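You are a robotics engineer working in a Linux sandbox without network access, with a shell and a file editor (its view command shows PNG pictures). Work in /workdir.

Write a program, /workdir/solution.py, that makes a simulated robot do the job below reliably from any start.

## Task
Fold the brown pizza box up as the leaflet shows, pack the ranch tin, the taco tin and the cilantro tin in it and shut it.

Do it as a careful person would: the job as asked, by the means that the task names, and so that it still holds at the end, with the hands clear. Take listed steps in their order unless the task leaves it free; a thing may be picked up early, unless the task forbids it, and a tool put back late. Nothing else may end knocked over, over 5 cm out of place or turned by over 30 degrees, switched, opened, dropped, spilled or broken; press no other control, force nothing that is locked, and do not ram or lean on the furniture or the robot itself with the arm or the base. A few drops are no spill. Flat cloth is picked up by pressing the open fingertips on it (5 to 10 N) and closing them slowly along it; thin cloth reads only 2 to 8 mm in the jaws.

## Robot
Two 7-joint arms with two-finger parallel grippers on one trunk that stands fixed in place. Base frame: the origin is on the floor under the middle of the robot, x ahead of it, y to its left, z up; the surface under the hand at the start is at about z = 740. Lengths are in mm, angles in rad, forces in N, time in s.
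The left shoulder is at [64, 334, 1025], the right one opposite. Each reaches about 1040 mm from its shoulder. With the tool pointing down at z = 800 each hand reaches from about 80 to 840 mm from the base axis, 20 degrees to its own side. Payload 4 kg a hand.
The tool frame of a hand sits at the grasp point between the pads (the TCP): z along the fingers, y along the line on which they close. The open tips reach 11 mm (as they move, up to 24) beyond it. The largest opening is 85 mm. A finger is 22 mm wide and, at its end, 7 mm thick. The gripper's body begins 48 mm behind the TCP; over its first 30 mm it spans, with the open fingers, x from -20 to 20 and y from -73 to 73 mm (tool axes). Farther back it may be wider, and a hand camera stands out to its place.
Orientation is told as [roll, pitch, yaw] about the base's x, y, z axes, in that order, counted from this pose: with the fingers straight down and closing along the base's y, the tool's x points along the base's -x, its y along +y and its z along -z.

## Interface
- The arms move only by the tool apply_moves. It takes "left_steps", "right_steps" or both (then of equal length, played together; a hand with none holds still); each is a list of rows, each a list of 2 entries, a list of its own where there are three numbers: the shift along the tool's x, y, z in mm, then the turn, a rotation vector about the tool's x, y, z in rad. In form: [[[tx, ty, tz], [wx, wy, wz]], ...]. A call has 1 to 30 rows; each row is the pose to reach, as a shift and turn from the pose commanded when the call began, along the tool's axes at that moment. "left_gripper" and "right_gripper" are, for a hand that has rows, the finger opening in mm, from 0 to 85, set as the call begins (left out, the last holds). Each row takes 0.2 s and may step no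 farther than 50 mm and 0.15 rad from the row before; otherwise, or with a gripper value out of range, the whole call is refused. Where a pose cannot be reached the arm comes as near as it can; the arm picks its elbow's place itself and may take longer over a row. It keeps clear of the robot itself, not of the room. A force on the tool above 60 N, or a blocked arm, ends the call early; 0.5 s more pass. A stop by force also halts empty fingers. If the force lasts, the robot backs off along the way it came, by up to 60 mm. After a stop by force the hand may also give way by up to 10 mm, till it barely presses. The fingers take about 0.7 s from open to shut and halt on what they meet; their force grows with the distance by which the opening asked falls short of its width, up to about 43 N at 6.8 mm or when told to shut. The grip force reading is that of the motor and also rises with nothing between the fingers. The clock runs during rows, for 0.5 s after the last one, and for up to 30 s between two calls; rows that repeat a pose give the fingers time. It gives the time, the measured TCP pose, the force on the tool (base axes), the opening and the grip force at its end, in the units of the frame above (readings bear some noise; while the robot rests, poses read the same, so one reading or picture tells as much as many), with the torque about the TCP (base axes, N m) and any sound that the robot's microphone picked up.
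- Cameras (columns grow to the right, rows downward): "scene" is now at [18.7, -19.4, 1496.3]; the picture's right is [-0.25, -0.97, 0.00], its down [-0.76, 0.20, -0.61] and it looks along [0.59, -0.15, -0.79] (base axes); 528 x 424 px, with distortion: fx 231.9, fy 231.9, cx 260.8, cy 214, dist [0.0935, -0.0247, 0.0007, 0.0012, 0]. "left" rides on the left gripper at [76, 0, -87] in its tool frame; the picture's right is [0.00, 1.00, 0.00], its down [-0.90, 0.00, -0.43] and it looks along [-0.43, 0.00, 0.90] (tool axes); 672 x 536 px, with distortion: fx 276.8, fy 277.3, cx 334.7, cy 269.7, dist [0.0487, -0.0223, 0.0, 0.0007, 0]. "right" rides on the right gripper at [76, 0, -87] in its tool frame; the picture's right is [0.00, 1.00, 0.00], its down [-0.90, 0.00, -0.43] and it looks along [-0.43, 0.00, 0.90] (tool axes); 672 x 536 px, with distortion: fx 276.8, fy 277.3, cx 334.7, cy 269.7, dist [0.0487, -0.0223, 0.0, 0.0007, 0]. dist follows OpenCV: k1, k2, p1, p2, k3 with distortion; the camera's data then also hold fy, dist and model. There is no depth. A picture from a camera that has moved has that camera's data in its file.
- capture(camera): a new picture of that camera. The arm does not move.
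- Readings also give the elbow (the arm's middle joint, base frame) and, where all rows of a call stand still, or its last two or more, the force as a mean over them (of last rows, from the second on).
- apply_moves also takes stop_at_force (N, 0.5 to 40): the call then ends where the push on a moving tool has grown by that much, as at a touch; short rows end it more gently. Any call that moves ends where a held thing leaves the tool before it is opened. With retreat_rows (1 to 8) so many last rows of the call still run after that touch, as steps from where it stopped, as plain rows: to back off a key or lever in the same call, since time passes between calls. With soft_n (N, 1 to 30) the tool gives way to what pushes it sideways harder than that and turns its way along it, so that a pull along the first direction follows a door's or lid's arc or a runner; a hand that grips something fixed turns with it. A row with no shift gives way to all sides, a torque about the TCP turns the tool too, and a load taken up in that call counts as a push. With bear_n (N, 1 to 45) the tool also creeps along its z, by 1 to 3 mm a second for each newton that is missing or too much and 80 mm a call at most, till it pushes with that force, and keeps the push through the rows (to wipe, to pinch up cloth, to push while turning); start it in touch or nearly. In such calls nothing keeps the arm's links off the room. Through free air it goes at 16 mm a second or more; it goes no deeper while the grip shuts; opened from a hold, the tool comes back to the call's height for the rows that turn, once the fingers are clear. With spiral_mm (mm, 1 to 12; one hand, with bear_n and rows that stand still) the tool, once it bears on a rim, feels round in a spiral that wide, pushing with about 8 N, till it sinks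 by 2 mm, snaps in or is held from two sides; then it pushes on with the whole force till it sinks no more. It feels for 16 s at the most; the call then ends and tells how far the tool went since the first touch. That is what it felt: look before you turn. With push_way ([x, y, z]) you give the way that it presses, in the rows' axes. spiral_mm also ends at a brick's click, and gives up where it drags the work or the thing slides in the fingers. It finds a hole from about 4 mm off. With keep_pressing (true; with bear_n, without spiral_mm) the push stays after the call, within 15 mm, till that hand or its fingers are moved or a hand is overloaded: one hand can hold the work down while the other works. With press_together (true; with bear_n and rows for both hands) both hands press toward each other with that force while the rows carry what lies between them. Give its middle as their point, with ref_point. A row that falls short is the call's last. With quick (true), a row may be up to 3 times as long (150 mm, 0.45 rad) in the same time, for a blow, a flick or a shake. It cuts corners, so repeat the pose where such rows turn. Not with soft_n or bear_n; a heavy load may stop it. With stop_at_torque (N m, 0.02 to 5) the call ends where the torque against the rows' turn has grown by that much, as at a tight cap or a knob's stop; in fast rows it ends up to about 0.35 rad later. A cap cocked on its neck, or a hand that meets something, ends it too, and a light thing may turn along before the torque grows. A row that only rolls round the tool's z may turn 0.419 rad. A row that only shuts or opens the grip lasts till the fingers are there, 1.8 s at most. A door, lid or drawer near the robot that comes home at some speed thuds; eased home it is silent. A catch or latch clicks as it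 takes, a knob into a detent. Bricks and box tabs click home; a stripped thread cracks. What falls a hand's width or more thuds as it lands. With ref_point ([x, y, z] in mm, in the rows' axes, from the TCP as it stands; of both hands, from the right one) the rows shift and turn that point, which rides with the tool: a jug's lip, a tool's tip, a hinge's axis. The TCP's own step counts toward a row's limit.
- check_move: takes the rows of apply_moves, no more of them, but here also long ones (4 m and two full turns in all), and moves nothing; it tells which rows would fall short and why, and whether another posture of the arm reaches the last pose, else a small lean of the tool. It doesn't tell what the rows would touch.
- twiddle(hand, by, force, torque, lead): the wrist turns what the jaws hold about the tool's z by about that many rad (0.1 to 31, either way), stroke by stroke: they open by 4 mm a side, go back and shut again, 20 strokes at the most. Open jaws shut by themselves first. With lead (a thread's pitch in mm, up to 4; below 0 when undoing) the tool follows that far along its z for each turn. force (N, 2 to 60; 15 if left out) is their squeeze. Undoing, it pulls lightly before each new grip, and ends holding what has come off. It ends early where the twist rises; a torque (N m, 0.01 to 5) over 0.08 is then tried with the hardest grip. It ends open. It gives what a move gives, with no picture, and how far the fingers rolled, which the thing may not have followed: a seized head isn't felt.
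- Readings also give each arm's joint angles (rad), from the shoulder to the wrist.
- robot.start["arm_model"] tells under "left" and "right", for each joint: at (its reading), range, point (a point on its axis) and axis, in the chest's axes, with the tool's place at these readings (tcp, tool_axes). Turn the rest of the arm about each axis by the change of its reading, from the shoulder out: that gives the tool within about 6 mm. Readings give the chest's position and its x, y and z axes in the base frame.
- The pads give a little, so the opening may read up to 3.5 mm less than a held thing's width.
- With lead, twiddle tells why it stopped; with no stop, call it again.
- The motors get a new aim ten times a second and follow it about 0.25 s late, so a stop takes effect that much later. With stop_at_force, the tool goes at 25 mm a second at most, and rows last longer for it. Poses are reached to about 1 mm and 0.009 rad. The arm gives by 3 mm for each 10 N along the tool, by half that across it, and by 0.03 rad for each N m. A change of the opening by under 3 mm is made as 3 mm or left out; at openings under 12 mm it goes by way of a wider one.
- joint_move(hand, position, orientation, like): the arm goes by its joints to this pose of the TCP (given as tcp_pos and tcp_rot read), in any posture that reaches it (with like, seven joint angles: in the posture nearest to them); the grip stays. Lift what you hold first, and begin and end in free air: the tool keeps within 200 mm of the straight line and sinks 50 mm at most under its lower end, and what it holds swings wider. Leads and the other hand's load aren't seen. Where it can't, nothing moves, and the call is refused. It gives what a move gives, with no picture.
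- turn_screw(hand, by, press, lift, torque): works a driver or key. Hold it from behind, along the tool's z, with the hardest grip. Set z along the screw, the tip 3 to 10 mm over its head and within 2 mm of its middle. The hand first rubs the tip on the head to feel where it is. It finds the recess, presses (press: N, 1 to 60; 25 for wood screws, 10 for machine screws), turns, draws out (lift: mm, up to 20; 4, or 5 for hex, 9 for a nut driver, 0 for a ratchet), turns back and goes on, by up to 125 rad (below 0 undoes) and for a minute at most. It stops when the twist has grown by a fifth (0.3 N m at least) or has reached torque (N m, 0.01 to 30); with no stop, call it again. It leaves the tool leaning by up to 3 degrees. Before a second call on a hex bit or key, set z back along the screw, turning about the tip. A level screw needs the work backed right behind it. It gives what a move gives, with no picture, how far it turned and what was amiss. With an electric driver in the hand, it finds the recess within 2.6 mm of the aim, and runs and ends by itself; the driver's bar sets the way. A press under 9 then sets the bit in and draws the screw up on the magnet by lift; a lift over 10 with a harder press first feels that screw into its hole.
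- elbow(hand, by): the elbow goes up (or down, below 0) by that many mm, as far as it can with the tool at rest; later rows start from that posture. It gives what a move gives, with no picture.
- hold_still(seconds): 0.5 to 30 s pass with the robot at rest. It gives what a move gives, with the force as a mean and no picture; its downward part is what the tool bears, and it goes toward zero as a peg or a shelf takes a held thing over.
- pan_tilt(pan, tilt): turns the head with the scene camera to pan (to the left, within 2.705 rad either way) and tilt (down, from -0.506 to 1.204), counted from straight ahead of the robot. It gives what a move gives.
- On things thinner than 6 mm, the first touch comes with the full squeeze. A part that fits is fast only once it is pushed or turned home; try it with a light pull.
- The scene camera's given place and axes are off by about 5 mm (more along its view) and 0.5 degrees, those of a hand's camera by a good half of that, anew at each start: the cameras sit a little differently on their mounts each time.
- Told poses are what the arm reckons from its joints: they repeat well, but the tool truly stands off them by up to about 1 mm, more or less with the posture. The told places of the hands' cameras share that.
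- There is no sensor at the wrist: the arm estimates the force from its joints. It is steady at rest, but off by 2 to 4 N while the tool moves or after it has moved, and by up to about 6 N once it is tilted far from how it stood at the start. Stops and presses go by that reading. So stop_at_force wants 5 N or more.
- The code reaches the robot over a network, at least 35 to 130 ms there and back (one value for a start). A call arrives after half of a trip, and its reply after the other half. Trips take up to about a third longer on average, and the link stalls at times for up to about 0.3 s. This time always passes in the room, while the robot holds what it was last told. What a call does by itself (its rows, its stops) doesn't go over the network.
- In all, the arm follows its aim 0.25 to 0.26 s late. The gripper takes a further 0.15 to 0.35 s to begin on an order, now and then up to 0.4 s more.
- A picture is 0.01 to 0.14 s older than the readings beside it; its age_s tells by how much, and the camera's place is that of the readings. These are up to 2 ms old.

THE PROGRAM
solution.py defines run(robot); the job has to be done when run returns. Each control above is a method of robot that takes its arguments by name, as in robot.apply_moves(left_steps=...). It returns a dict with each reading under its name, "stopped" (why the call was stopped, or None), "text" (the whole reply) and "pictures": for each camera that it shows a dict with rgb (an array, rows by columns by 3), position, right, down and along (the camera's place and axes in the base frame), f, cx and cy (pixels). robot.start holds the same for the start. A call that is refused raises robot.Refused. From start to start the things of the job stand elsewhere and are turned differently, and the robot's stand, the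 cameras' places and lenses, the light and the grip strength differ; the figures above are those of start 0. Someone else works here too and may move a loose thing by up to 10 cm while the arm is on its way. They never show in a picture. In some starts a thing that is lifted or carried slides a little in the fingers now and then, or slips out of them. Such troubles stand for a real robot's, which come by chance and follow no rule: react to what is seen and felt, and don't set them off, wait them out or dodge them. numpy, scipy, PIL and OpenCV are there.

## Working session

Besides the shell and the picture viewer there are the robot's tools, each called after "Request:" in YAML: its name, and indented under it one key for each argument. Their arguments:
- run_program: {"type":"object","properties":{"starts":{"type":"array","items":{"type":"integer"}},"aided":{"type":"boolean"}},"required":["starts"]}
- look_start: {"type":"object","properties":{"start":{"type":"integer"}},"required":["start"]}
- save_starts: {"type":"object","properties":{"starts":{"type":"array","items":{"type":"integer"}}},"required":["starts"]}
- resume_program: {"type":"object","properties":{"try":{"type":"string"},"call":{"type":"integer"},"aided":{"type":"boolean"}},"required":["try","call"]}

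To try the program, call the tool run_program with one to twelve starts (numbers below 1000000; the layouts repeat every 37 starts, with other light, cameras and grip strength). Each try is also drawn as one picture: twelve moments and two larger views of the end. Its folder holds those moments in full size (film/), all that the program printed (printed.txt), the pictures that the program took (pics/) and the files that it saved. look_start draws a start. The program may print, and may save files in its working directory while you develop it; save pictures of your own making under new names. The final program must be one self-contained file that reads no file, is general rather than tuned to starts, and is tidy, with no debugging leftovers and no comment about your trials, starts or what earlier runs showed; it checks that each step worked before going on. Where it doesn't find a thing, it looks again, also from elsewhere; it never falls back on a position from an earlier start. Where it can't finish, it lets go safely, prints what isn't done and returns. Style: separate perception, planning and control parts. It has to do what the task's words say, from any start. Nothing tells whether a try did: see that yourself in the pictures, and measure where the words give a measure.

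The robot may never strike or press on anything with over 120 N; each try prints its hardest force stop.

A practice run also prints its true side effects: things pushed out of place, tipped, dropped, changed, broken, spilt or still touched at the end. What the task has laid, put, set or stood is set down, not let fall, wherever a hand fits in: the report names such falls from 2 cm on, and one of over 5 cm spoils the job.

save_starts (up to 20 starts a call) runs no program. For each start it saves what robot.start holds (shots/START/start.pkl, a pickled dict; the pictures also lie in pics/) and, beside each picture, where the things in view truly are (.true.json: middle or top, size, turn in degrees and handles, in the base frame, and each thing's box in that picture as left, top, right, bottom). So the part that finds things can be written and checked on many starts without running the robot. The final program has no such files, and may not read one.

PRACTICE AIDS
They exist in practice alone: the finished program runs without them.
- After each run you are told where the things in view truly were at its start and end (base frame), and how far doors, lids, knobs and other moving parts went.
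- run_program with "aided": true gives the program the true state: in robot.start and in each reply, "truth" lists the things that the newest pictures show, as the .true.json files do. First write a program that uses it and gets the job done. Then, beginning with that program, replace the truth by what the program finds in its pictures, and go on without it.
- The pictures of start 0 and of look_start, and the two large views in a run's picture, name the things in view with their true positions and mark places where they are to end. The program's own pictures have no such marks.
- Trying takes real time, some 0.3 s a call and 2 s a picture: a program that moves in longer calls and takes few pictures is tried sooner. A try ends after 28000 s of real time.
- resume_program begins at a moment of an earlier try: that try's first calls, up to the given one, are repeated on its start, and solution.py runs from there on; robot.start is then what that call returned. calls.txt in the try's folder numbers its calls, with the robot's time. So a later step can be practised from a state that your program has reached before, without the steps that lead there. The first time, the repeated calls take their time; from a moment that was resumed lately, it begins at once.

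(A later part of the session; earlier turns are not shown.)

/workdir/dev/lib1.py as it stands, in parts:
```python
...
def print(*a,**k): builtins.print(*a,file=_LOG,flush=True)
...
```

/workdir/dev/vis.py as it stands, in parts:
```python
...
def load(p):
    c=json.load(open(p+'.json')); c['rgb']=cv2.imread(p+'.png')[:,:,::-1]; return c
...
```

```bash
cd /workdir && ./L
```

```text
/workdir/runs/025_start24
 left t 12.8 p [519.6  94.6 881.1] err [0. 0. 0.] F [ 1.2 -0.3  0.5] gap 85.3 q [ 0.12  0.63 -0.33  1.62 -0.07  0.83 -1.86]
 right t 18.4 p [613.3 -78.  893.7] err [0. 0. 0.] F [ 0.9  1.4 -0.9] gap 85.3 q [ 0.14  0.8  -0.3   1.24 -0.04  1.03 -1.94]
hold | l [-0.5 33.9  2.2] F[ 3. -2. 36.] g0 | r [  99.4 -110.9  127.3] F[ 1.  2. -0.] g0 | box 517,32,741 y-2 t0  t 23.6 
  see right box 517,32,741 y-2 t0 
 down | l [-0.7 34.   2.1] F[-6. -2. 33.] g0 | r [146.8 -22.1  -0.6] F[3. 1. 3.] g0 | t 26.6 
 lifted | r [129.3 -22.4  31.2] F[13. -2.  2.] g0 | 515,32,741 y-3 Rs=42 t 29.9 
['time_s: 29.9', "right joints allow a turn about the tool's z of: [1.396, -5.585]"]
 err [-0.4  0.4 -0.6]
 let go | r [156.6 -19.7   9.5] F[1. 2. 0.] g0 | Rs=17 t 31.6 
drift [-0.8  0.6  0. ]
 over | r [ 70.  -19.5  29.3] F[4. 2. 1.] g0 | Rs=132 t 35.6 
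 back | r [120.6 -19.4  94.9] F[ 0.  1. -1.] g0 | Rs=77 t 44.3 
  see right box 516,32,741 y-3 t0 Rs=77
 down | l [-0.5 33.8  2. ] F[10. -1. 38.] g0 | r [-147.3  -19.8   -0.4] F[-3.  1.  4.] g0 | t 49.9 
 lifted | r [-118.3  -19.7   42. ] F[-11.  -2.  10.] g0 | 516,32,741 Ls=62 t 53.2 
 err [ 1.1  1.5 -0.8]
 let go | r [-155.9  -18.5    9.3] F[-1. -0.  2.] g0 | Ls=28 t 55.9 
drift [-0.1 -0.   0. ]
 over | r [-72.5 -20.9  30.4] F[-3.  1.  1.] g0 | Ls=131 t 59.9 
 back | r [-121.1  -19.7   96.6] F[ 0.  1. -1.] g0 | 515,32,741 Ls=76 t 67.8 
  see left box 515,32,741 y-3 t0 Ls=76
hold | l [  1.4 139.6  96.2] F[1. 0. 1.] g0 | r [  0.4 -35.1   1.9] F[ 0.  2. 14.] g0 | t 76.0 
ear 1 1 | l [79.5 54.7 17.9] F[ 0. -0. -0.] g0 | Rs=67 Rbe=167 t 83.5 
 off | l [ 66.  127.5  81.5] F[ 1. -0.  1.] g0 | Rbe=93 t 85.6 
ear -1 1 | l [-80.3  54.1  18.8] F[1. 0. 0.] g0 | Ls=67 Lbe=166 t 93.7 
 off | l [-66.3 128.   81.7] F[-0.  1.  2.] g0 | Lbe=92 t 95.8 
hold | l [-0.2 32.8  2.3] F[ 3. -1. 21.] g0 | r [  -0.9 -160.4  117.1] F[-0.  1. -1.] g0 | t 102.8 
  see right box 515,32,741 y-3 t0 Ls=67 Rs=67 Lbe=92 Rbe=93
ear -1 -1 | r [-80.  -56.2  19.3] F[ 2.  0. -1.] g0 | Lfe=166 t 110.3 
 off | r [ -66.9 -128.5   83. ] F[ 1.  1. -1.] g0 | Lfe=92 t 112.5 
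nudge | r [-125.8  -30.1   95.3] F[ 3.  1. -0.] g0 | y-2 Ls=77 t 116.2 
ear 1 -1 | r [ 79.5 -56.   19.4] F[-0.  1. -0.] g0 | Rfe=165 t 126.2 
 off | r [  65.  -128.5   82.9] F[ 2.  0. -1.] g0 | Rfe=92 t 128.3 
nudge | r [124.5 -30.   95.7] F[2. 0. 0.] g0 | 513,32,741 y-3 Rs=77 t 132.1 
  see right box 513,32,741 y-3 t0 Ls=77 Rs=77 Lfe=92 Rfe=92 Lbe=92 Rbe=93
```

```bash
cd /workdir && ls && cat mk L && cat dev/lib0.py dev/lib1.py dev/kin.py dev/lib2.py dev/lib3.py
```

```text
L
__pycache__
dev
mk
pics
runs
shots
solution.py
start0
v
#!/bin/bash
cd /workdir; cat dev/lib0.py dev/lib1.py dev/kin.py dev/lib2.py dev/lib3.py > solution.py; cat >> solution.py; python3 -m py_compile solution.py; date
#!/bin/bash
d=$(ls -d /workdir/runs/* | tail -${1:-1} | head -1); echo $d; cat $d/log.txt 2>/dev/null || cat $d/*/log.txt
import numpy as np, cv2, pickle
from scipy.spatial.transform import Rotation as Rot
R_DOWN = np.diag([-1.0, 1.0, -1.0])
def rpy2R(r): return Rot.from_euler('xyz', r).as_matrix() @ R_DOWN
def R2rpy(R): return Rot.from_matrix(R @ R_DOWN).as_euler('xyz')
def rot(axis, a):
    axis=np.asarray(axis,float); return Rot.from_rotvec(axis/np.linalg.norm(axis)*a).as_matrix()
D=np.pi/180
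class Arms:
    def __init__(s, robot):
        s.r=robot; s.last=robot.start; s.cmd={}
        for h in ('left','right'): s.sync(h)
        s.K={h:Kin(robot.start if 'arm_model' in robot.start else MODEL,h) for h in ('left','right')}
    def meas(s,h): return np.array(s.last[h+'_tcp_pos'],float), rpy2R(s.last[h+'_tcp_rot'])
    def sync(s,h): s.cmd[h]=s.meas(h)
    def force(s,h): return np.array(s.last[h+'_ft_force'])
    def interp(s,h,targets,step=40,astep=0.12):
        p0,R0=s.cmd[h]; out=[]
        for p,R in targets:
            p=np.asarray(p,float)
            w=Rot.from_matrix(R0.T@R).as_rotvec()
            n=max(1,int(np.ceil(max(np.linalg.norm(p-p0)/step,np.linalg.norm(w)/astep)-1e-6)))
            for i in range(1,n+1): out.append((p0+(p-p0)*i/n,R0@Rot.from_rotvec(w*i/n).as_matrix()))
            p0,R0=p,R
        return out
    def rows(s,h,poses):
        p0,R0=s.cmd[h]
        return [[(R0.T@(p-p0)).tolist(),Rot.from_matrix(R0.T@R).as_rotvec().tolist()] for p,R in poses]
    def play(s,paths,grip=None,**kw):
        n=max(len(v) for v in paths.values())
        paths={h:v+[v[-1]]*(n-len(v)) for h,v in paths.items()}
        for i in range(0,n,30):
            a=dict(kw)
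            for h,v in paths.items():
                a[h+'_steps']=s.rows(h,v[i:i+30])
                if grip and h in grip and i==0: a[h+'_gripper']=grip[h]
            s.last=s.r.apply_moves(**a)
            if s.last['stopped'] or 'bear_n' in kw or 'soft_n' in kw:
                for h in paths: s.sync(h)
                if s.last['stopped']:
                    (print('STOP',s.last['stopped'][:150]) if 'as was asked' not in s.last['stopped'] else 0); return s.last
            else:
                for h,v in paths.items(): s.cmd[h]=v[i:i+30][-1]
        return s.last
    def go(s,h,*targets,grip=None,step=40,astep=0.12,**kw):
        return s.play({h:s.interp(h,targets,step,astep)},None if grip is None else {h:grip},**kw)
    def show(s,h,tag=''):
        p,R=s.meas(h)
        print(tag,h,'t',s.last['time_s'],'p',p.round(1),'err',(p-s.cmd[h][0]).round(1),'F',s.force(h),'gap',s.last[h+'_finger_gap'],'q',np.round(s.last[h+'_joint angles'],2))
MODEL={'arm_model': {'left': {'at': [0.84142, 0.36512, 0.04433, 1.38474, -0.01431, 1.39399, 2.34694], 'range': [[-3.05433, 3.05433], [-2.19911, 2.19911], [-3.05433, 3.05433], [0.03491, 2.53073], [-3.05433, 3.05433], [-2.04204, 2.04204], [-3.05433, 3.05433]], 'point': [[60.0, 330.0, -128.4], [64.0, 333.6, 0.0], [118.8, 281.8, 196.5], [164.3, 221.4, 392.9], [303.0, 70.2, 355.8], [375.8, -4.5, 337.0], [375.6, -4.2, 169.5]], 'axis': [[0.0, 0.0, -1.0], [0.7456, 0.6664, 0.0], [0.2379, -0.2662, 0.9341], [0.7173, 0.6966, 0.0158], [0.6876, -0.704, -0.1777], [0.7156, 0.6985, 0.0017], [0.0, 0.0025, -1.0]], 'slides': [False, False, False, False, False, False, False], 'tcp': [375.6, -3.8, 27.5], 'tool_axes': [[-1.0, 0.0028, 0.0], [0.0028, 1.0, 0.0025], [0.0, 0.0025, -1.0]]}, 'right': {'at': [-1.75877, -0.50754, -1.14686, 1.97065, -0.466, 1.41407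, -2.39878], 'range': [[-3.05433, 3.05433], [-2.19911, 2.19911], [-3.05433, 3.05433], [0.03491, 2.53073], [-3.05433, 3.05433], [-2.04204, 2.04204], [-3.05433, 3.05433]], 'point': [[60.0, -330.0, -128.4], [54.7, -329.0, 0.0], [67.6, -227.4, 183.9], [90.2, -122.4, 364.9], [245.4, -257.2, 329.5], [322.6, -327.8, 313.0], [322.8, -327.6, 145.6]], 'axis': [[0.0, 0.0, 1.0], [0.9824, -0.1869, 0.0], [-0.0909, -0.4775, -0.8739], [0.553, 0.7057, -0.443], [-0.7275, 0.6681, 0.156], [0.6765, 0.7365, 0.0009], [-0.0006, -0.0007, 1.0]], 'slides': [False, False, False, False, False, False, False], 'tcp': [322.9, -327.5, 3.5], 'tool_axes': [[-1.0, 0.0002, -0.0006], [0.0002, 1.0, 0.0007], [0.0006, 0.0007, -1.0]]}}, 'chest position': [-0.1, 0.2, 1024.8]}
KEYS=['left side','right side','left front ear','right front ear','left back ear','right back ear','front wall','wall top','inner wall','back wall','lid','left lid wing','right lid wing','lid flap']
SH=['Ls','Rs','Lfe','Rfe','Lbe','Rbe','fw','top','in','bw','lid','Lw','Rw','flap']
def tru(r):
    t=r.get('truth') or []
    if isinstance(t,dict): t=t['things']
    return {x['name'].replace('brown pizza box','').strip():x for x in t}
def state(r):
    t=tru(r); b=t.get('')
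    return (f"box {b['centre'][0]:.0f},{b['centre'][1]:.0f},{b['centre'][2]:.0f} y{b['yaw']:.0f} t{b['tilt']} " if b else '')+' '.join(f"{s}={t[k]['now']:.0f}" for k,s in zip(KEYS,SH) if k in t and abs(t[k]['now'])>0.6)
class Frame:
    def __init__(s,x,y,yaw,z=740.): s.o=np.array([x,y,z],float); s.R=rot([0,0,1],yaw); s.yaw=yaw
    def tip(s,p,R=R_DOWN,reach=24.,off=(0,0)):
        Rw=s.R@R
        return s.o+s.R@np.array(p,float)-Rw@np.array([off[0],off[1],reach]),Rw
    def loc(s,p): return s.R.T@(np.array(p)-s.o)
def ori(yaw=0,rx=0,ry=0): return rot([1,0,0],rx*D)@rot([0,1,0],ry*D)@rot([0,0,1],yaw*D)@R_DOWN
np.set_printoptions(suppress=True)
def log(A,h,B,tag='',reach=24.):
    p,R=A.meas(h)
    print(f"{tag} {h[0]} t={A.last['time_s']} tip",B.loc(p+R[:,2]*reach).round(1),'F',(B.R.T@A.force(h)).round(1),'g',A.last[h+'_finger_gap'],state(A.last), A.last.get('sound',''))
import builtins
_LOG=open('log.txt','w')
def print(*a,**k): builtins.print(*a,file=_LOG,flush=True)
POSES={'0': [545.2479, -118.9836, 0.4969], '1': [616.9289, -48.1376, -0.1507], '2': [632.0236, 13.9527, 0.0428], '3': [610.9322, -45.1337, -0.4359], '4': [602.495, -27.8604, -0.2936], '5': [653.2977, -82.4352, 0.0039], '6': [507.3603, 13.0991, -0.2595], '7': [628.2948, -58.7632, -0.251], '8': [417.0144, -13.8239, 0.3988], '9': [454.8909, 29.3203, 0.4013], '10': [648.7962, -64.3003, 0.2721], '11': [576.5643, 15.8366, 0.1287], '12': [658.043, -64.6829, 0.1295], '13': [582.6558, -157.8798, 0.3967], '14': [574.2442, -42.5317, -0.4617], '15': [604.256, -15.0187, 0.1658], '16': [627.7315, -27.67, 0.4203], '17': [616.6254, -34.7856, -0.1315], '18': [532.1639, -86.4995, -0.0172], '19': [649.6055, 46.4504, 0.4006], '20': [602.9756, -50.2245, 0.0914], '21': [568.076, 33.1638, 0.5915], '22': [635.1797, 2.9211, 0.1209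], '23': [461.7388, 31.2958, -0.2228], '24': [517.0144, 31.5915, -0.0377], '25': [502.4844, -14.1615, 0.3231], '26': [566.9898, -22.8612, -0.1375], '27': [568.9448, -5.6574, 0.047], '28': [552.83, -44.7203, -0.0642], '29': [653.3535, -34.1371, -0.1351], '30': [537.6004, -70.2496, 0.5528], '31': [509.5637, 8.1143, 0.0352], '32': [640.1975, -77.384, -0.054], '33': [547.6, -44.5729, -0.0264], '34': [618.4123, 6.208, 0.1597], '35': [564.2623, -59.1906, -0.3556], '36': [653.1543, 14.9439, 0.0136]}
def true_frame(r):
    b=tru(r)['']
    for p in POSES.values():
        if abs(p[0]-b['centre'][0])<1.1 and abs(p[1]-b['centre'][1])<1.1 and abs(p[2]/D-b['yaw'])<1: return Frame(*p)
    return Frame(b['centre'][0],b['centre'][1],b['yaw']*D)
def jmove(A,h,pose,like):
    A.last=A.r.joint_move(hand=h,position=list(map(float,pose[0])),orientation=R2rpy(pose[1]).tolist(),like=like); A.sync(h)
def press(A,h,B,p,R,reach,n,grip=None):
    p=np.array(p,float)
    A.go(h,B.tip(p+[0,0,8],R,reach),grip=grip)
    A.go(h,B.tip(p+[0,0,-6],R,reach),stop_at_force=8,step=3)
    way=(A.cmd[h][1].T@[0,0,-1.]).tolist()
    A.go(h,*[A.cmd[h]]*5,bear_n=n,keep_pressing=True,push_way=way); log(A,h,B,'press',reach)
class Kin:
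    def __init__(s,start,h):
        m=start['arm_model'][h]; s.at=np.array(m['at']); s.ax=np.array(m['axis']); s.ax/=np.linalg.norm(s.ax,axis=1)[:,None]
        o=np.array(start['chest position']); s.pt=np.array(m['point'])+o; s.tcp=np.array(m['tcp'])+o
        u,_,v=np.linalg.svd(np.array(m['tool_axes']).T); s.R=u@v; s.rng=np.array(m['range'])
    def fk(s,q):
        R=np.eye(3); t=np.zeros(3); pts=[];axs=[]
        for a,p,d in zip(s.ax,s.pt,np.asarray(q)-s.at):
            pts.append(R@p+t); axs.append(R@a); Q=Rot.from_rotvec(a*d).as_matrix()
            t=t+R@(p-Q@p); R=R@Q
        return R@s.tcp+t,R@s.R,np.array(pts),np.array(axs)
    def ik(s,pose,q3=-0.3):
        p,R=pose; free=[0,1,3,4,5,6]
        q=np.array([0.4,0.7,q3,1.3,0,1.1,0.])
        _,R0,_,ax=s.fk(q); q[6]=Rot.from_matrix(R@R0.T).as_rotvec()@ax[6]
        for i in range(60):
            p0,R0,pt,ax=s.fk(q)
            e=np.r_[(p-p0)/300,Rot.from_matrix(R@R0.T).as_rotvec()]
            if np.linalg.norm(e)<1e-4: break
            J=np.vstack([np.cross(ax,p0-pt).T/300,ax.T])[:,free]
            dq=J.T@np.linalg.solve(J@J.T+1e-3*np.eye(6),e); q[free]+=dq*min(1,0.4/np.abs(dq).max())
        q[6]=(q[6]+np.pi)%(2*np.pi)-np.pi
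        return q,np.linalg.norm(e)
PIV={'left side':(-91.4,0),'right side':(91.4,0),'front wall':(0,-86.6),'back wall':(0,86.6)}
def refit(A,B=None):
    t=tru(A.last); b=t['']
    a=[(0,0),(0,1.8)]; w=[b['centre'][:2],t['inside']['top'][:2] if 'inside' in t else b['centre'][:2]]
    for k,v in PIV.items():
        if k in t: a.append(v); w.append(t[k]['pivot'][:2])
    a=np.array(a,float); w=np.array(w,float); a0=a-a.mean(0); w0=w-w.mean(0)
    y=np.arctan2((a0[:,0]*w0[:,1]-a0[:,1]*w0[:,0]).sum(),(a0*w0).sum()) if len(a)>3 else b['yaw']*D
    o=w.mean(0)-rot([0,0,1],y)[:2,:2]@a.mean(0)
    return Frame(o[0],o[1],y)

def reach_of(g): return 11+np.sqrt(57.5**2-(g/2-5.6)**2)-44.1
CORNER=(11,0)
def tipof(A,h,B,reach=24,off=CORNER):
    p,R=A.meas(h); return B.loc(p+R@[off[0],off[1],reach])
def lg(A,h,B,tag,reach=24,off=CORNER):
    print(f"{tag} {h[0]} t={A.last['time_s']} tip",tipof(A,h,B,reach,off).round(1),'F',(B.R.T@A.force(h)).round(1),'g',A.last[h+'_finger_gap'],state(A.last),' '.join(l for l in A.last['text'].split('\n') if 'sound' in l or 'heard' in l or 'click' in l or 'short' in l)[:200])
def see(A,cam):
    A.last=dict(A.last,truth=A.r.capture(camera=cam)['truth']); print('  see',cam,state(A.last))
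def posture(A,h,pose,q3=-0.3):
    q,e=A.K[h].ik(pose,q3); jmove(A,h,pose,q.tolist()); A.show(h)
def hold(A,h,B,p,R,n,grip=50,off=CORNER,high=75):
    p=np.array([p[0],p[1],3.]); reach=reach_of(grip)
    A.go(h,B.tip(p+[0,0,high],R,reach,off),B.tip(p+[0,0,1.0],R,reach,off),grip=grip,step=30)
    way=(A.cmd[h][1].T@[0,0,-1.]).tolist()
    A.go(h,*[A.cmd[h]]*6,bear_n=n,keep_pressing=True,push_way=way); lg(A,h,B,'hold',reach,off)
def unhold(A,h,up=80):
    A.sync(h); p,R=A.cmd[h]
    A.go(h,(p+[0,0,12],R),(p+[0,0,up],R))
def lift_edge(A,h,B,hinge,d,L,R,half,N,th1=46,off=CORNER,back=20):
    d=np.array([d[0],d[1],0.]); H=np.array([hinge[0],hinge[1],0.]); up=np.array([0,0,1.])
    T=lambda p:B.tip(p,R,24,off)
    s=H-d*(L+half+6)
    A.go(h,T(s+up*75),T(s+up*3),grip=0,step=30)
    A.go(h,T(s-up*4),stop_at_force=5,step=2); lg(A,h,B,'touch',24,off)
    z=tipof(A,h,B,24,off)[2]
    A.go(h,T(H-d*(L+half-N*0.5)+up*(z+0.2)),step=3); lg(A,h,B,'edge',24,off)
    dw=B.R@d
    for i in range(4):
        f=-A.force(h)@dw
        if f>N-2: break
        p,Rc=A.cmd[h]; A.go(h,(p+dw*np.clip((N-f)*0.9,0,9),Rc),step=3); lg(A,h,B,' load',24,off)
    p,Rc=A.cmd[h]; a0=np.arcsin(np.clip((tipof(A,h,B,24,off)[2]-z)/L,0,0.5))
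    arc=lambda a:(p+dw*L*(np.cos(a0)-np.cos(a))+up*L*(np.sin(a)-np.sin(a0))+(dw*np.cos(a)-up*np.sin(a))*np.interp(a,[a0,15*D,46*D],[0,2,2]),Rc)
    A.go(h,*[arc(a) for a in np.linspace(a0,th1*D,9)[1:]]); lg(A,h,B,' lifted',24,off)
    A.go(h,arc(th1*D*0.75),arc(th1*D*0.5),T(s+up*L*np.sin(th1*D*0.5)),T(s+up*(z+2))); lg(A,h,B,' let go',24,off)
def side_path(th):
    a=th*D
    if th<=90: return -49.6*np.cos(a)-1.5*np.sin(a), 1.5+49.6*np.sin(a)-15
    r=np.interp(th,[90,135],[35,38])
    return -r*np.cos(a)-1.5*np.sin(a),1.5+r*np.sin(a)-1.5*np.cos(a)
def fold_side(A,B,sx,y,y2,R,half):
    lift_edge(A,'right',B,(sx*91.4,y),(-sx,0),49.6,R,half,17)
    B=refit(A)
    P=lambda t,pre:B.tip([sx*(91.4-side_path(t)[0]+half-pre),y2,max(2,side_path(t)[1])],R,24,CORNER)
    A.go('right',P(18,-5),P(18,0),P(18,4),*[P(t,4) for t in (25,35,45,55,65,78,90,102,114,126)],P(134,2),P(138,2)); lg(A,'right',B,'over')
    A.go('right',*[P(t,0) for t in (120,100,80,60)],B.tip([sx*135,y2,85],R,24,CORNER)); lg(A,'right',B,'off')
    return B
RL=ori(270,-15); RR=ori(90,15)
DETAIL=0; SEEN={}
UP=np.array([0,0,1.])
def comp(A,h,pose):
    K=A.K[h]; q,_=K.ik(pose); p,R,pt,ax=K.fk(q); J=np.cross(ax,p-pt).T
    return J/np.array([880,500,750,1500,290,290,290])@J.T/1e3
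def T(A,h,B,p,R,F=None,off=CORNER,gap=0):
    pose=B.tip(p,R,reach_of(gap),off)
    if F is None: return pose
    return pose[0]-comp(A,h,pose)@B.R@np.array(F,float),pose[1]
def both(A,B,tag):
    s=tag
    for h in ('left','right'):
        p,R=A.meas(h)
        if np.abs(SEEN.get(h,0)-np.r_[p,A.force(h)/2]).max()<1.5: continue
        SEEN[h]=np.r_[p,A.force(h)/2]; s+=f" | {h[0]} {B.loc(p+R@[11,0,reach_of(A.last[h+'_finger_gap'])]).round(1)} F{(B.R.T@A.force(h)).round(0)} g{A.last[h+'_finger_gap']:.0f}"
    import json
    with open('raw.txt','a') as f:
        for h in ('left','right'): f.write(json.dumps([tag,h,A.last[h+'_joint angles'],(A.meas(h)[0]-A.cmd[h][0]).tolist(),A.force(h).tolist(),A.last[h+'_wrist_torque']])+'\n')
    ex=' '.join(l for l in A.last['text'].split('\n') if any(w in l for w in('sound','heard','click','short')))[:200]
    st=state(A.last).split(' '); new=[x for x in st if x not in SEEN.get('st',[])]; SEEN['st']=st
    print(s,'|',*new,'t',A.last['time_s'],ex)

def ang(A,k): return tru(A.last).get(k,{'now':-1})['now']
class Hold:
    def __init__(s,A,B,h,p,N=45,high=75):
        s.A,s.B,s.h=A,B,h; s.R=RL if h=='left' else RR; s.p=np.array([p[0],p[1],2.5]); s.fix=np.zeros(3)
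        t=lambda dz:T(A,h,B,s.p+UP*dz,s.R)
        s.N=min(N,31/np.linalg.norm(comp(A,h,t(0))[:,2]))
        A.go(h,t(high),t(15),t(4),t(0),*[s.pose(scale=k) for k in (.33,.66,1)],grip=0)
        s.fix[:2]=np.clip(-1.1*(B.R.T@A.force(h))[:2],-7,7); s.lean((0,0)); both(A,B,'hold'); assert not A.last['stopped']
    def lean(s,F):
        s.A.go(s.h,s.pose((F[0],F[1],0))); s.at=s.A.meas(s.h)[0]
    def drift(s): return (s.B.R.T@(s.A.meas(s.h)[0]-s.at))*[1,1,0]
    def pose(s,F=(0,0,0),scale=1): return T(s.A,s.h,s.B,s.p,s.R,np.array(F)+(UP*s.N+s.fix)*scale)
    def off(s,up=85):
        s.p=s.p+s.drift(); t=lambda dz:T(s.A,s.h,s.B,s.p+UP*dz,s.R)
        s.A.go(s.h,s.pose(scale=.5),t(0),t(10),t(up))
def lift(A,B,h,hinge,d,L,R,half,N,off=CORNER,top=42,step=6):
    d=np.array([d[0],d[1],0.]); P=np.array([hinge[0],hinge[1],0.])
    t=lambda p,F=None:T(A,h,B,p,R,F,off)
    s=P-d*(L+half+7); e=P-d*(L+half)
    A.go(h,t(s+UP*75),t(s+UP*15),t(s+UP*3),t(s,UP*3),t(e-d*1,UP*3-d*2),grip=0); both(A,B,' down')
    dw=B.R@d; p0,Rw=A.cmd[h]
    c=comp(A,h,(p0,Rw))@(dw*N); c-=dw*(c@dw)
    rows=[(p0+c*k,Rw) for k in (.3,.6,.9,1,1)]
    for a in np.arange(step,top+.1,step):
        a*=D; rows.append((p0+c+dw*L*(1-np.cos(a))+UP*(L*np.sin(a)+min(3,a*30)),Rw))
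    A.play({h:rows+rows[-1:]*2},bear_n=N,push_way=(Rw.T@dw).tolist()); both(A,B,' lifted')
    if not SEEN.get('txt'): SEEN['txt']=1; print([l for l in A.last['text'].split('\n') if not l.startswith(('left_','right_','chest','truth','head'))][:6])
    p,_=A.meas(h); A.cmd[h]=(p-comp(A,h,(p,Rw))@A.force(h),Rw)
    A.go(h,(p-dw*L*.1-UP*L*.1,Rw),t(s-d*3+UP*L*.45),t(s-d*4+UP*10),step=12); print(' err',(A.meas(h)[0]-A.cmd[h][0]).round(1),end=''); A.cmd[h]=(A.meas(h)[0],Rw); both(A,B,' let go')
def sweeper(A,B,h,hinge,d,L,R,half,off=CORNER):
    d=np.array([d[0],d[1],0.]); P=np.array([hinge[0],hinge[1],0.])
    def sweep(a,n):
        th=a; a=a*D; tan=d*np.sin(a)+UP*np.cos(a); rad=-d*np.cos(a)+UP*np.sin(a)
        if th<=90:
            p=P+rad*L-tan*1.5+UP*(1.5-14)-d*half; p[2]=max(p[2],1.5); F=-d*n*(1+np.cos(a))-UP*n*np.cos(a)*.3
        else:
            r=np.interp(th,[90,135,175],[L-14,L-11,L-8]); p=P+rad*r-tan*1.5+UP*1.5-d*half; F=-tan*n
        return T(A,h,B,p,R,F,off)
    return sweep
ANGS=(23,29,36,44,53,64,77,90,102,114,126,138,150,162)
def over(A,B,h,sw,end,dwell=0):
    A.go(h,sw(14,-2),sw(16,0),sw(17,2.5),sw(18,5),*[sw(a,5) for a in ANGS if a<end-4],sw(end,5),sw(end,5)); both(A,B,' over')
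    if dwell: A.last=A.r.hold_still(seconds=dwell)
    A.go(h,*[sw(a,0) for a in (155,135,115,98,80,62) if a<end-10]); p,R=A.cmd[h]; A.go(h,(p+UP*65,R)); both(A,B,' back')
def fold(A,B,H,h,key,hinge,d,L,R,half,N,end,dwell,off=CORNER):
    H.lean(np.array(d)*9)
    for i in range(2):
        lift(A,B,h,np.array(hinge)+H.drift()[:2],d,L,R,half,N+3*i,off)
        if ang(A,key)>10: break
    else: raise Exception(key)
    print('drift',H.drift().round(1))
    over(A,B,h,sweeper(A,B,h,np.array(hinge)+H.drift()[:2],d,L,R,half,off),end,dwell)
def ear(A,B,h,sx,sy,last=80):
    R=RL if h=='left' else RR
    t=lambda x,y,z=22:T(A,h,B,[sx*x,sy*y,z],R,off=(0,0))
    y0=122 if sy<0 else 117
    A.go(h,t(128,y0,85),t(128,y0),t(95,y0),t(70,108),t(57,86),t(60,62),t(72,48),*[t(last,45)]*10,step=18); both(A,B,f'ear {sx} {sy}')
    A.go(h,t(70,50),t(58,66),t(56,88),t(62,108),t(66,118),t(66,118,85),step=25); both(A,B,' off')
def nudge(A,B,sx):
    t=lambda x,z:T(A,'right',B,[sx*x,-30,z],RR)
    A.go('right',t(135,95),t(135,32),t(110,32),t(96,32),t(96,32),t(115,32),t(125,40),t(125,95),step=25); both(A,B,'nudge')
```

```bash
cd /workdir; ls runs; ls runs/025_start24; cat runs/025_start24/calls.txt | tail -20; sed -n '/^def run/,$p' solution.py
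```

```text
003_start0
004_start18
005_start18
006_start18
007_start18
008_start18
009_start18
010_start18
011_start18
012_start24
013_start24
014_start24
015_start24
016_start24
017_start24
018_start24
019_start24
020_start24
021_start24
022_start24
023_start24
024_start24
025_start24
calls.txt
film
film.png
log.txt
pics
printed.txt
raw.txt
solution.py
34 92.2 s apply_moves
35 93.7 s apply_moves
36 95.8 s apply_moves
37 98.1 s apply_moves
38 99.5 s apply_moves
39 102.0 s apply_moves
40 102.8 s apply_moves
41 102.8 s capture
42 109.4 s apply_moves
43 110.3 s apply_moves
44 112.5 s apply_moves
45 116.2 s apply_moves
46 117.5 s apply_moves
47 124.0 s apply_moves
48 126.2 s apply_moves
49 128.3 s apply_moves
50 132.1 s apply_moves
51 133.6 s apply_moves
52 137.8 s apply_moves
53 137.8 s capture
def run(robot):
    A=Arms(robot)
    B=true_frame(robot.start)
    posture(A,'left',B.tip([0,60,130],RL,11))
    posture(A,'right',B.tip([100,-100,130],RR))
    A.play({h:[A.cmd[h]]*3 for h in A.cmd},{'left':0,'right':0})
    H=Hold(A,B,'left',(0,35))
    see(A,'right')
    fold(A,B,H,'right','right side',(91.4,-20),(-1,0),49.6,RR,5,18,132,5)
    A.go('right',B.tip([100,-90,100],RR),B.tip([-150,-90,100],RR))
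    see(A,'right')
    B=refit(A)
    fold(A,B,H,'right','left side',(-91.4,-20),(1,0),49.6,RR,5,18,132,5)
    A.go('right',B.tip([-130,-100,100],RR))
    H.off()
    A.go('left',B.tip([0,130,100],RL))
    see(A,'left'); B=refit(A)
    H=Hold(A,B,'right',(0,-35),N=18)
    ear(A,B,'left',1,1)
    ear(A,B,'left',-1,1)
    H.off()
    A.go('right',B.tip([0,-150,120],RR))
    H=Hold(A,B,'left',(0,35),N=25)
    see(A,'right')
    ear(A,B,'right',-1,-1); nudge(A,B,-1)
    A.go('right',B.tip([-110,-120,100],RR))
    ear(A,B,'right',1,-1); nudge(A,B,1)
    H.off()
    A.go('right',B.tip([100,-150,120],RR),B.tip([0,-200,120],ori(180,0)))
    see(A,'right')
```

View /workdir/runs/025_start24/film.png

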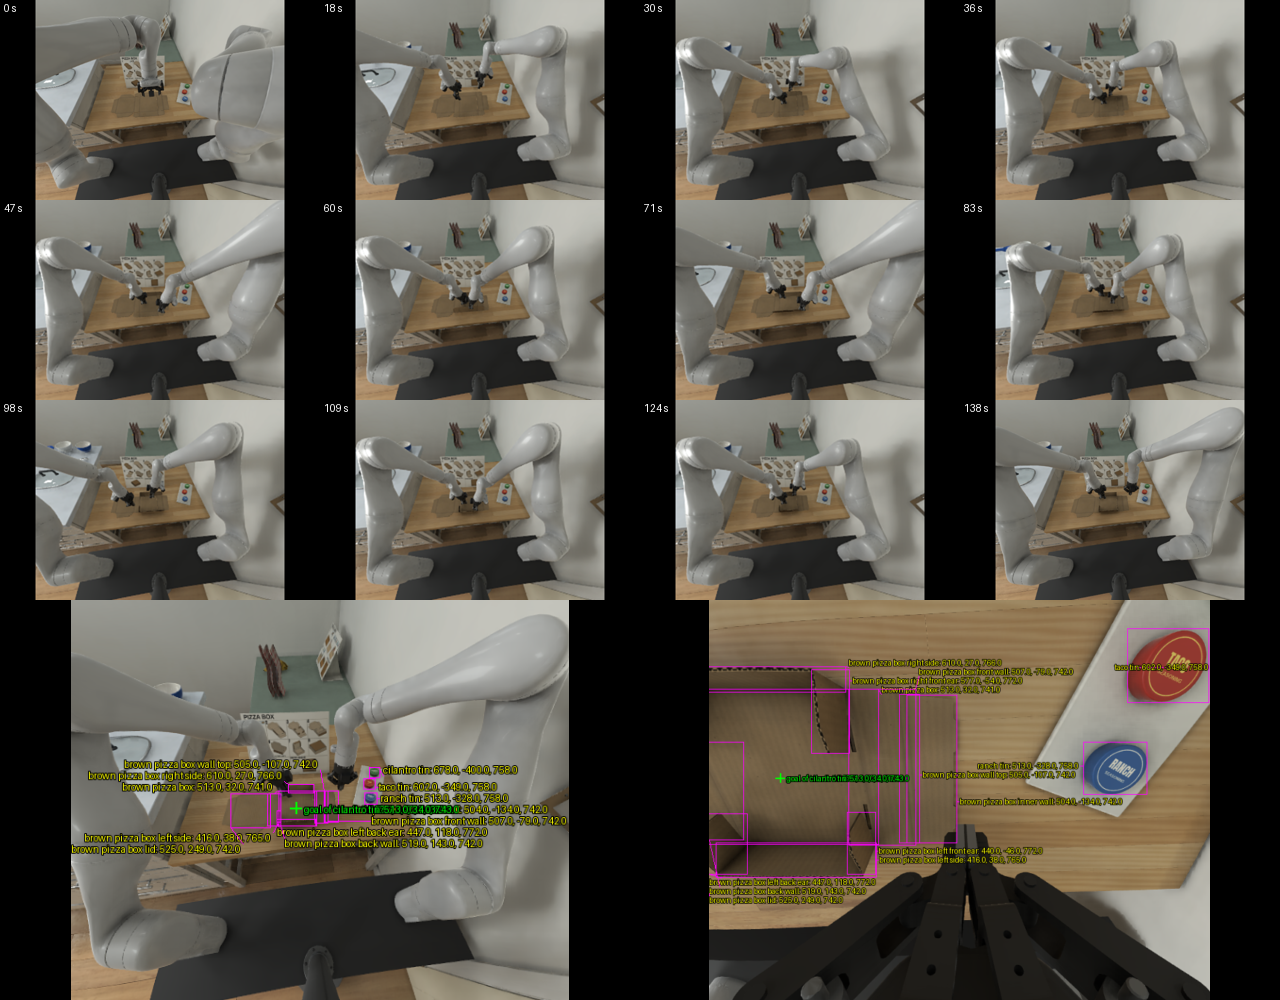

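```bash
cd /workdir && ls runs/025_start24/pics runs/025_start24/film start0/pics v | head -80; ./L | tail -30; nproc; free -g
```

```text
runs/025_start24/film:
00_0s.png
01_18s.png
02_30s.png
03_36s.png
04_47s.png
05_60s.png
06_71s.png
07_83s.png
08_98s.png
09_109s.png
10_124s.png
11_138s.png

runs/025_start24/pics:
000_left.json
000_left.png
000_right.json
000_right.png
000_scene.json
000_scene.png
009_right.json
009_right.png
023_right.json
023_right.png
039_left.json
039_left.png
056_right.json
056_right.png
072_right.json
072_right.png

start0/pics:
000_left.json
000_left.png
000_right.json
000_right.png
000_scene.json
000_scene.png

v:
a.png
b.png
m0.png
m1.png
m2.png
m3.png
o012.png
o014.png
 lifted | r [129.3 -22.4  31.2] F[13. -2.  2.] g0 | 515,32,741 y-3 Rs=42 t 29.9 
['time_s: 29.9', "right joints allow a turn about the tool's z of: [1.396, -5.585]"]
 err [-0.4  0.4 -0.6]
 let go | r [156.6 -19.7   9.5] F[1. 2. 0.] g0 | Rs=17 t 31.6 
drift [-0.8  0.6  0. ]
 over | r [ 70.  -19.5  29.3] F[4. 2. 1.] g0 | Rs=132 t 35.6 
 back | r [120.6 -19.4  94.9] F[ 0.  1. -1.] g0 | Rs=77 t 44.3 
  see right box 516,32,741 y-3 t0 Rs=77
 down | l [-0.5 33.8  2. ] F[10. -1. 38.] g0 | r [-147.3  -19.8   -0.4] F[-3.  1.  4.] g0 | t 49.9 
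 lifted | r [-118.3  -19.7   42. ] F[-11.  -2.  10.] g0 | 516,32,741 Ls=62 t 53.2 
 err [ 1.1  1.5 -0.8]
 let go | r [-155.9  -18.5    9.3] F[-1. -0.  2.] g0 | Ls=28 t 55.9 
drift [-0.1 -0.   0. ]
 over | r [-72.5 -20.9  30.4] F[-3.  1.  1.] g0 | Ls=131 t 59.9 
 back | r [-121.1  -19.7   96.6] F[ 0.  1. -1.] g0 | 515,32,741 Ls=76 t 67.8 
  see left box 515,32,741 y-3 t0 Ls=76
hold | l [  1.4 139.6  96.2] F[1. 0. 1.] g0 | r [  0.4 -35.1   1.9] F[ 0.  2. 14.] g0 | t 76.0 
ear 1 1 | l [79.5 54.7 17.9] F[ 0. -0. -0.] g0 | Rs=67 Rbe=167 t 83.5 
 off | l [ 66.  127.5  81.5] F[ 1. -0.  1.] g0 | Rbe=93 t 85.6 
ear -1 1 | l [-80.3  54.1  18.8] F[1. 0. 0.] g0 | Ls=67 Lbe=166 t 93.7 
 off | l [-66.3 128.   81.7] F[-0.  1.  2.] g0 | Lbe=92 t 95.8 
hold | l [-0.2 32.8  2.3] F[ 3. -1. 21.] g0 | r [  -0.9 -160.4  117.1] F[-0.  1. -1.] g0 | t 102.8 
  see right box 515,32,741 y-3 t0 Ls=67 Rs=67 Lbe=92 Rbe=93
ear -1 -1 | r [-80.  -56.2  19.3] F[ 2.  0. -1.] g0 | Lfe=166 t 110.3 
 off | r [ -66.9 -128.5   83. ] F[ 1.  1. -1.] g0 | Lfe=92 t 112.5 
nudge | r [-125.8  -30.1   95.3] F[ 3.  1. -0.] g0 | y-2 Ls=77 t 116.2 
ear 1 -1 | r [ 79.5 -56.   19.4] F[-0.  1. -0.] g0 | Rfe=165 t 126.2 
 off | r [  65.  -128.5   82.9] F[ 2.  0. -1.] g0 | Rfe=92 t 128.3 
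nudge | r [124.5 -30.   95.7] F[2. 0. 0.] g0 | 513,32,741 y-3 Rs=77 t 132.1 
  see right box 513,32,741 y-3 t0 Ls=77 Rs=77 Lfe=92 Rfe=92 Lbe=92 Rbe=93
2
               total        used        free      shared  buff/cache   available
Mem:               3           0           3           0           0           3
Swap:              0           0           0
```

```bash
cd /workdir && cat dev/vis.py; cat shots/24/pics/000_scene.true.json | python3 -c "
import json,sys
t=json.load(sys.stdin)
t=t['things'] if isinstance(t,dict) else t
for x in t: print(x)" | head -30
```

```text
import cv2,numpy as np,json
def load(p):
    c=json.load(open(p+'.json')); c['rgb']=cv2.imread(p+'.png')[:,:,::-1]; return c
def project(c,P):
    P=np.asarray(P,float); d=P-np.array(c['position'])
    X=d@np.array(c['right']);Y=d@np.array(c['down']);Z=d@np.array(c['along'])
    x=X/Z;y=Y/Z;k1,k2,p1,p2,k3=c['dist'];r2=x*x+y*y
    f=1+k1*r2+k2*r2*r2+k3*r2**3
    xd=x*f+2*p1*x*y+p2*(r2+2*x*x); yd=y*f+p1*(r2+2*y*y)+2*p2*x*y
    u=c['f']*xd+c['cx'];v=c['fy']*yd+c['cy']
    bad=(Z<=1)|(r2>3.0)
    return np.stack([np.where(bad,-1e4,u),np.where(bad,-1e4,v)],-1)
def ortho(c,o,yaw,xr,yr,z,res):
    # image: columns = local y (left to right increasing), rows = local x increasing down
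    xs=np.arange(xr[0],xr[1],res);ys=np.arange(yr[0],yr[1],res)
    Y,X=np.meshgrid(ys,xs); cs,sn=np.cos(yaw),np.sin(yaw)
    P=np.stack([o[0]+cs*X-sn*Y,o[1]+sn*X+cs*Y,np.full_like(X,z)],-1)
    uv=project(c,P).astype(np.float32)
    return cv2.remap(np.ascontiguousarray(c['rgb']),uv[...,0],uv[...,1],cv2.INTER_CUBIC)
{'name': 'brown pizza box', 'centre': [517.0, 32.0, 741.0], 'size': [183.0, 173.0, 3.0], 'yaw': -2.0, 'tilt': 0, 'foot_top_z': [740.0, 743.0], 'box': [221, 202, 260, 238]}
{'name': 'ranch tin', 'centre': [513.0, -328.0, 758.0], 'size': [52.0, 52.0, 20.0], 'yaw': -118.0, 'tilt': 0, 'foot_top_z': [748.0, 768.0], 'box': [311, 204, 324, 216]}
{'name': 'brown pizza box inside', 'top': [517.0, 33.0, 743.0], 'size': [156.0, 136.0], 'yaw': -2.0}
{'name': 'taco tin', 'centre': [602.0, -349.0, 758.0], 'size': [52.0, 52.0, 20.0], 'yaw': -111.0, 'tilt': 0, 'foot_top_z': [748.0, 768.0], 'box': [310, 189, 322, 200]}
{'name': 'cilantro tin', 'centre': [678.0, -400.0, 758.0], 'size': [52.0, 52.0, 20.0], 'yaw': -104.0, 'tilt': 0, 'foot_top_z': [748.0, 768.0], 'box': [316, 177, 327, 188]}
{'name': 'brown pizza box left side', 'centre': [401.0, 36.0, 741.0], 'moves': 'turns', 'axis': [0.04, 1.0, 0.0], 'pivot': [426.0, 35.0, 741.0], 'now': 0.0, 'shut_open': [90.0, 0.0], 'box': [221, 235, 261, 248]}
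{'name': 'brown pizza box left front ear', 'centre': [397.0, -76.0, 741.0], 'handles': [[406.0, -99.0, 741.0]], 'moves': 'turns', 'axis': [-1.0, 0.04, 0.0], 'pivot': [397.0, -47.0, 741.0], 'now': -0.0, 'shut_open': [90.0, 0.0], 'box': [259, 234, 274, 245]}
{'name': 'brown pizza box left back ear', 'centre': [405.0, 147.0, 741.0], 'handles': [[416.0, 167.0, 741.0]], 'moves': 'turns', 'axis': [1.0, -0.04, 0.0], 'pivot': [403.0, 119.0, 741.0], 'now': 0.0, 'shut_open': [90.0, 0.0], 'box': [207, 238, 222, 249]}
{'name': 'brown pizza box front wall', 'centre': [513.0, -80.0, 741.0], 'moves': 'turns', 'axis': [-1.0, 0.04, 0.0], 'pivot': [514.0, -55.0, 741.0], 'now': -0.0, 'shut_open': [90.0, 0.0], 'box': [257, 201, 272, 235]}
{'name': 'brown pizza box wall top', 'centre': [512.0, -107.0, 741.0], 'moves': 'turns', 'axis': [-1.0, 0.04, 0.0], 'pivot': [512.0, -104.0, 741.0], 'now': -0.0, 'shut_open': [90.0, 0.0], 'box': [267, 202, 273, 233]}
{'name': 'brown pizza box inner wall', 'centre': [511.0, -135.0, 741.0], 'handles': [[510.0, -151.0, 741.0]], 'moves': 'turns', 'axis': [-1.0, 0.04, 0.0], 'pivot': [512.0, -111.0, 741.0], 'now': 0.0, 'shut_open': [90.0, 0.0], 'box': [268, 202, 283, 233]}
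{'name': 'brown pizza box back wall', 'centre': [521.0, 143.0, 741.0], 'moves': 'turns', 'axis': [1.0, -0.04, 0.0], 'pivot': [520.0, 118.0, 741.0], 'now': -0.0, 'shut_open': [90.0, 0.0], 'box': [208, 204, 222, 239]}
{'name': 'seasoning board', 'centre': [599.0, -357.0, 744.0], 'size': [130.0, 280.0, 8.0], 'yaw': -113.0, 'tilt': 0, 'foot_top_z': [740.0, 748.0], 'box': [299, 175, 331, 223]}
{'name': 'brown pizza box right side', 'centre': [633.0, 27.0, 741.0], 'moves': 'turns', 'axis': [-0.04, -1.0, 0.0], 'pivot': [608.0, 28.0, 741.0], 'now': 0.0, 'shut_open': [90.0, 0.0], 'box': [222, 194, 256, 204]}
{'name': 'brown pizza box left lid wing', 'centre': [419.0, 256.0, 741.0], 'handles': [[406.0, 268.0, 741.0]], 'moves': 'turns', 'axis': [0.04, 1.0, 0.0], 'pivot': [438.0, 252.0, 741.0], 'now': 0.0, 'shut_open': [90.0, 0.0], 'box': [171, 238, 207, 249]}
{'name': 'brown pizza box right front ear', 'centre': [629.0, -85.0, 741.0], 'handles': [[624.0, -108.0, 741.0]], 'moves': 'turns', 'axis': [-1.0, 0.04, 0.0], 'pivot': [631.0, -56.0, 741.0], 'now': -0.0, 'shut_open': [90.0, 0.0], 'box': [256, 194, 268, 202]}
```

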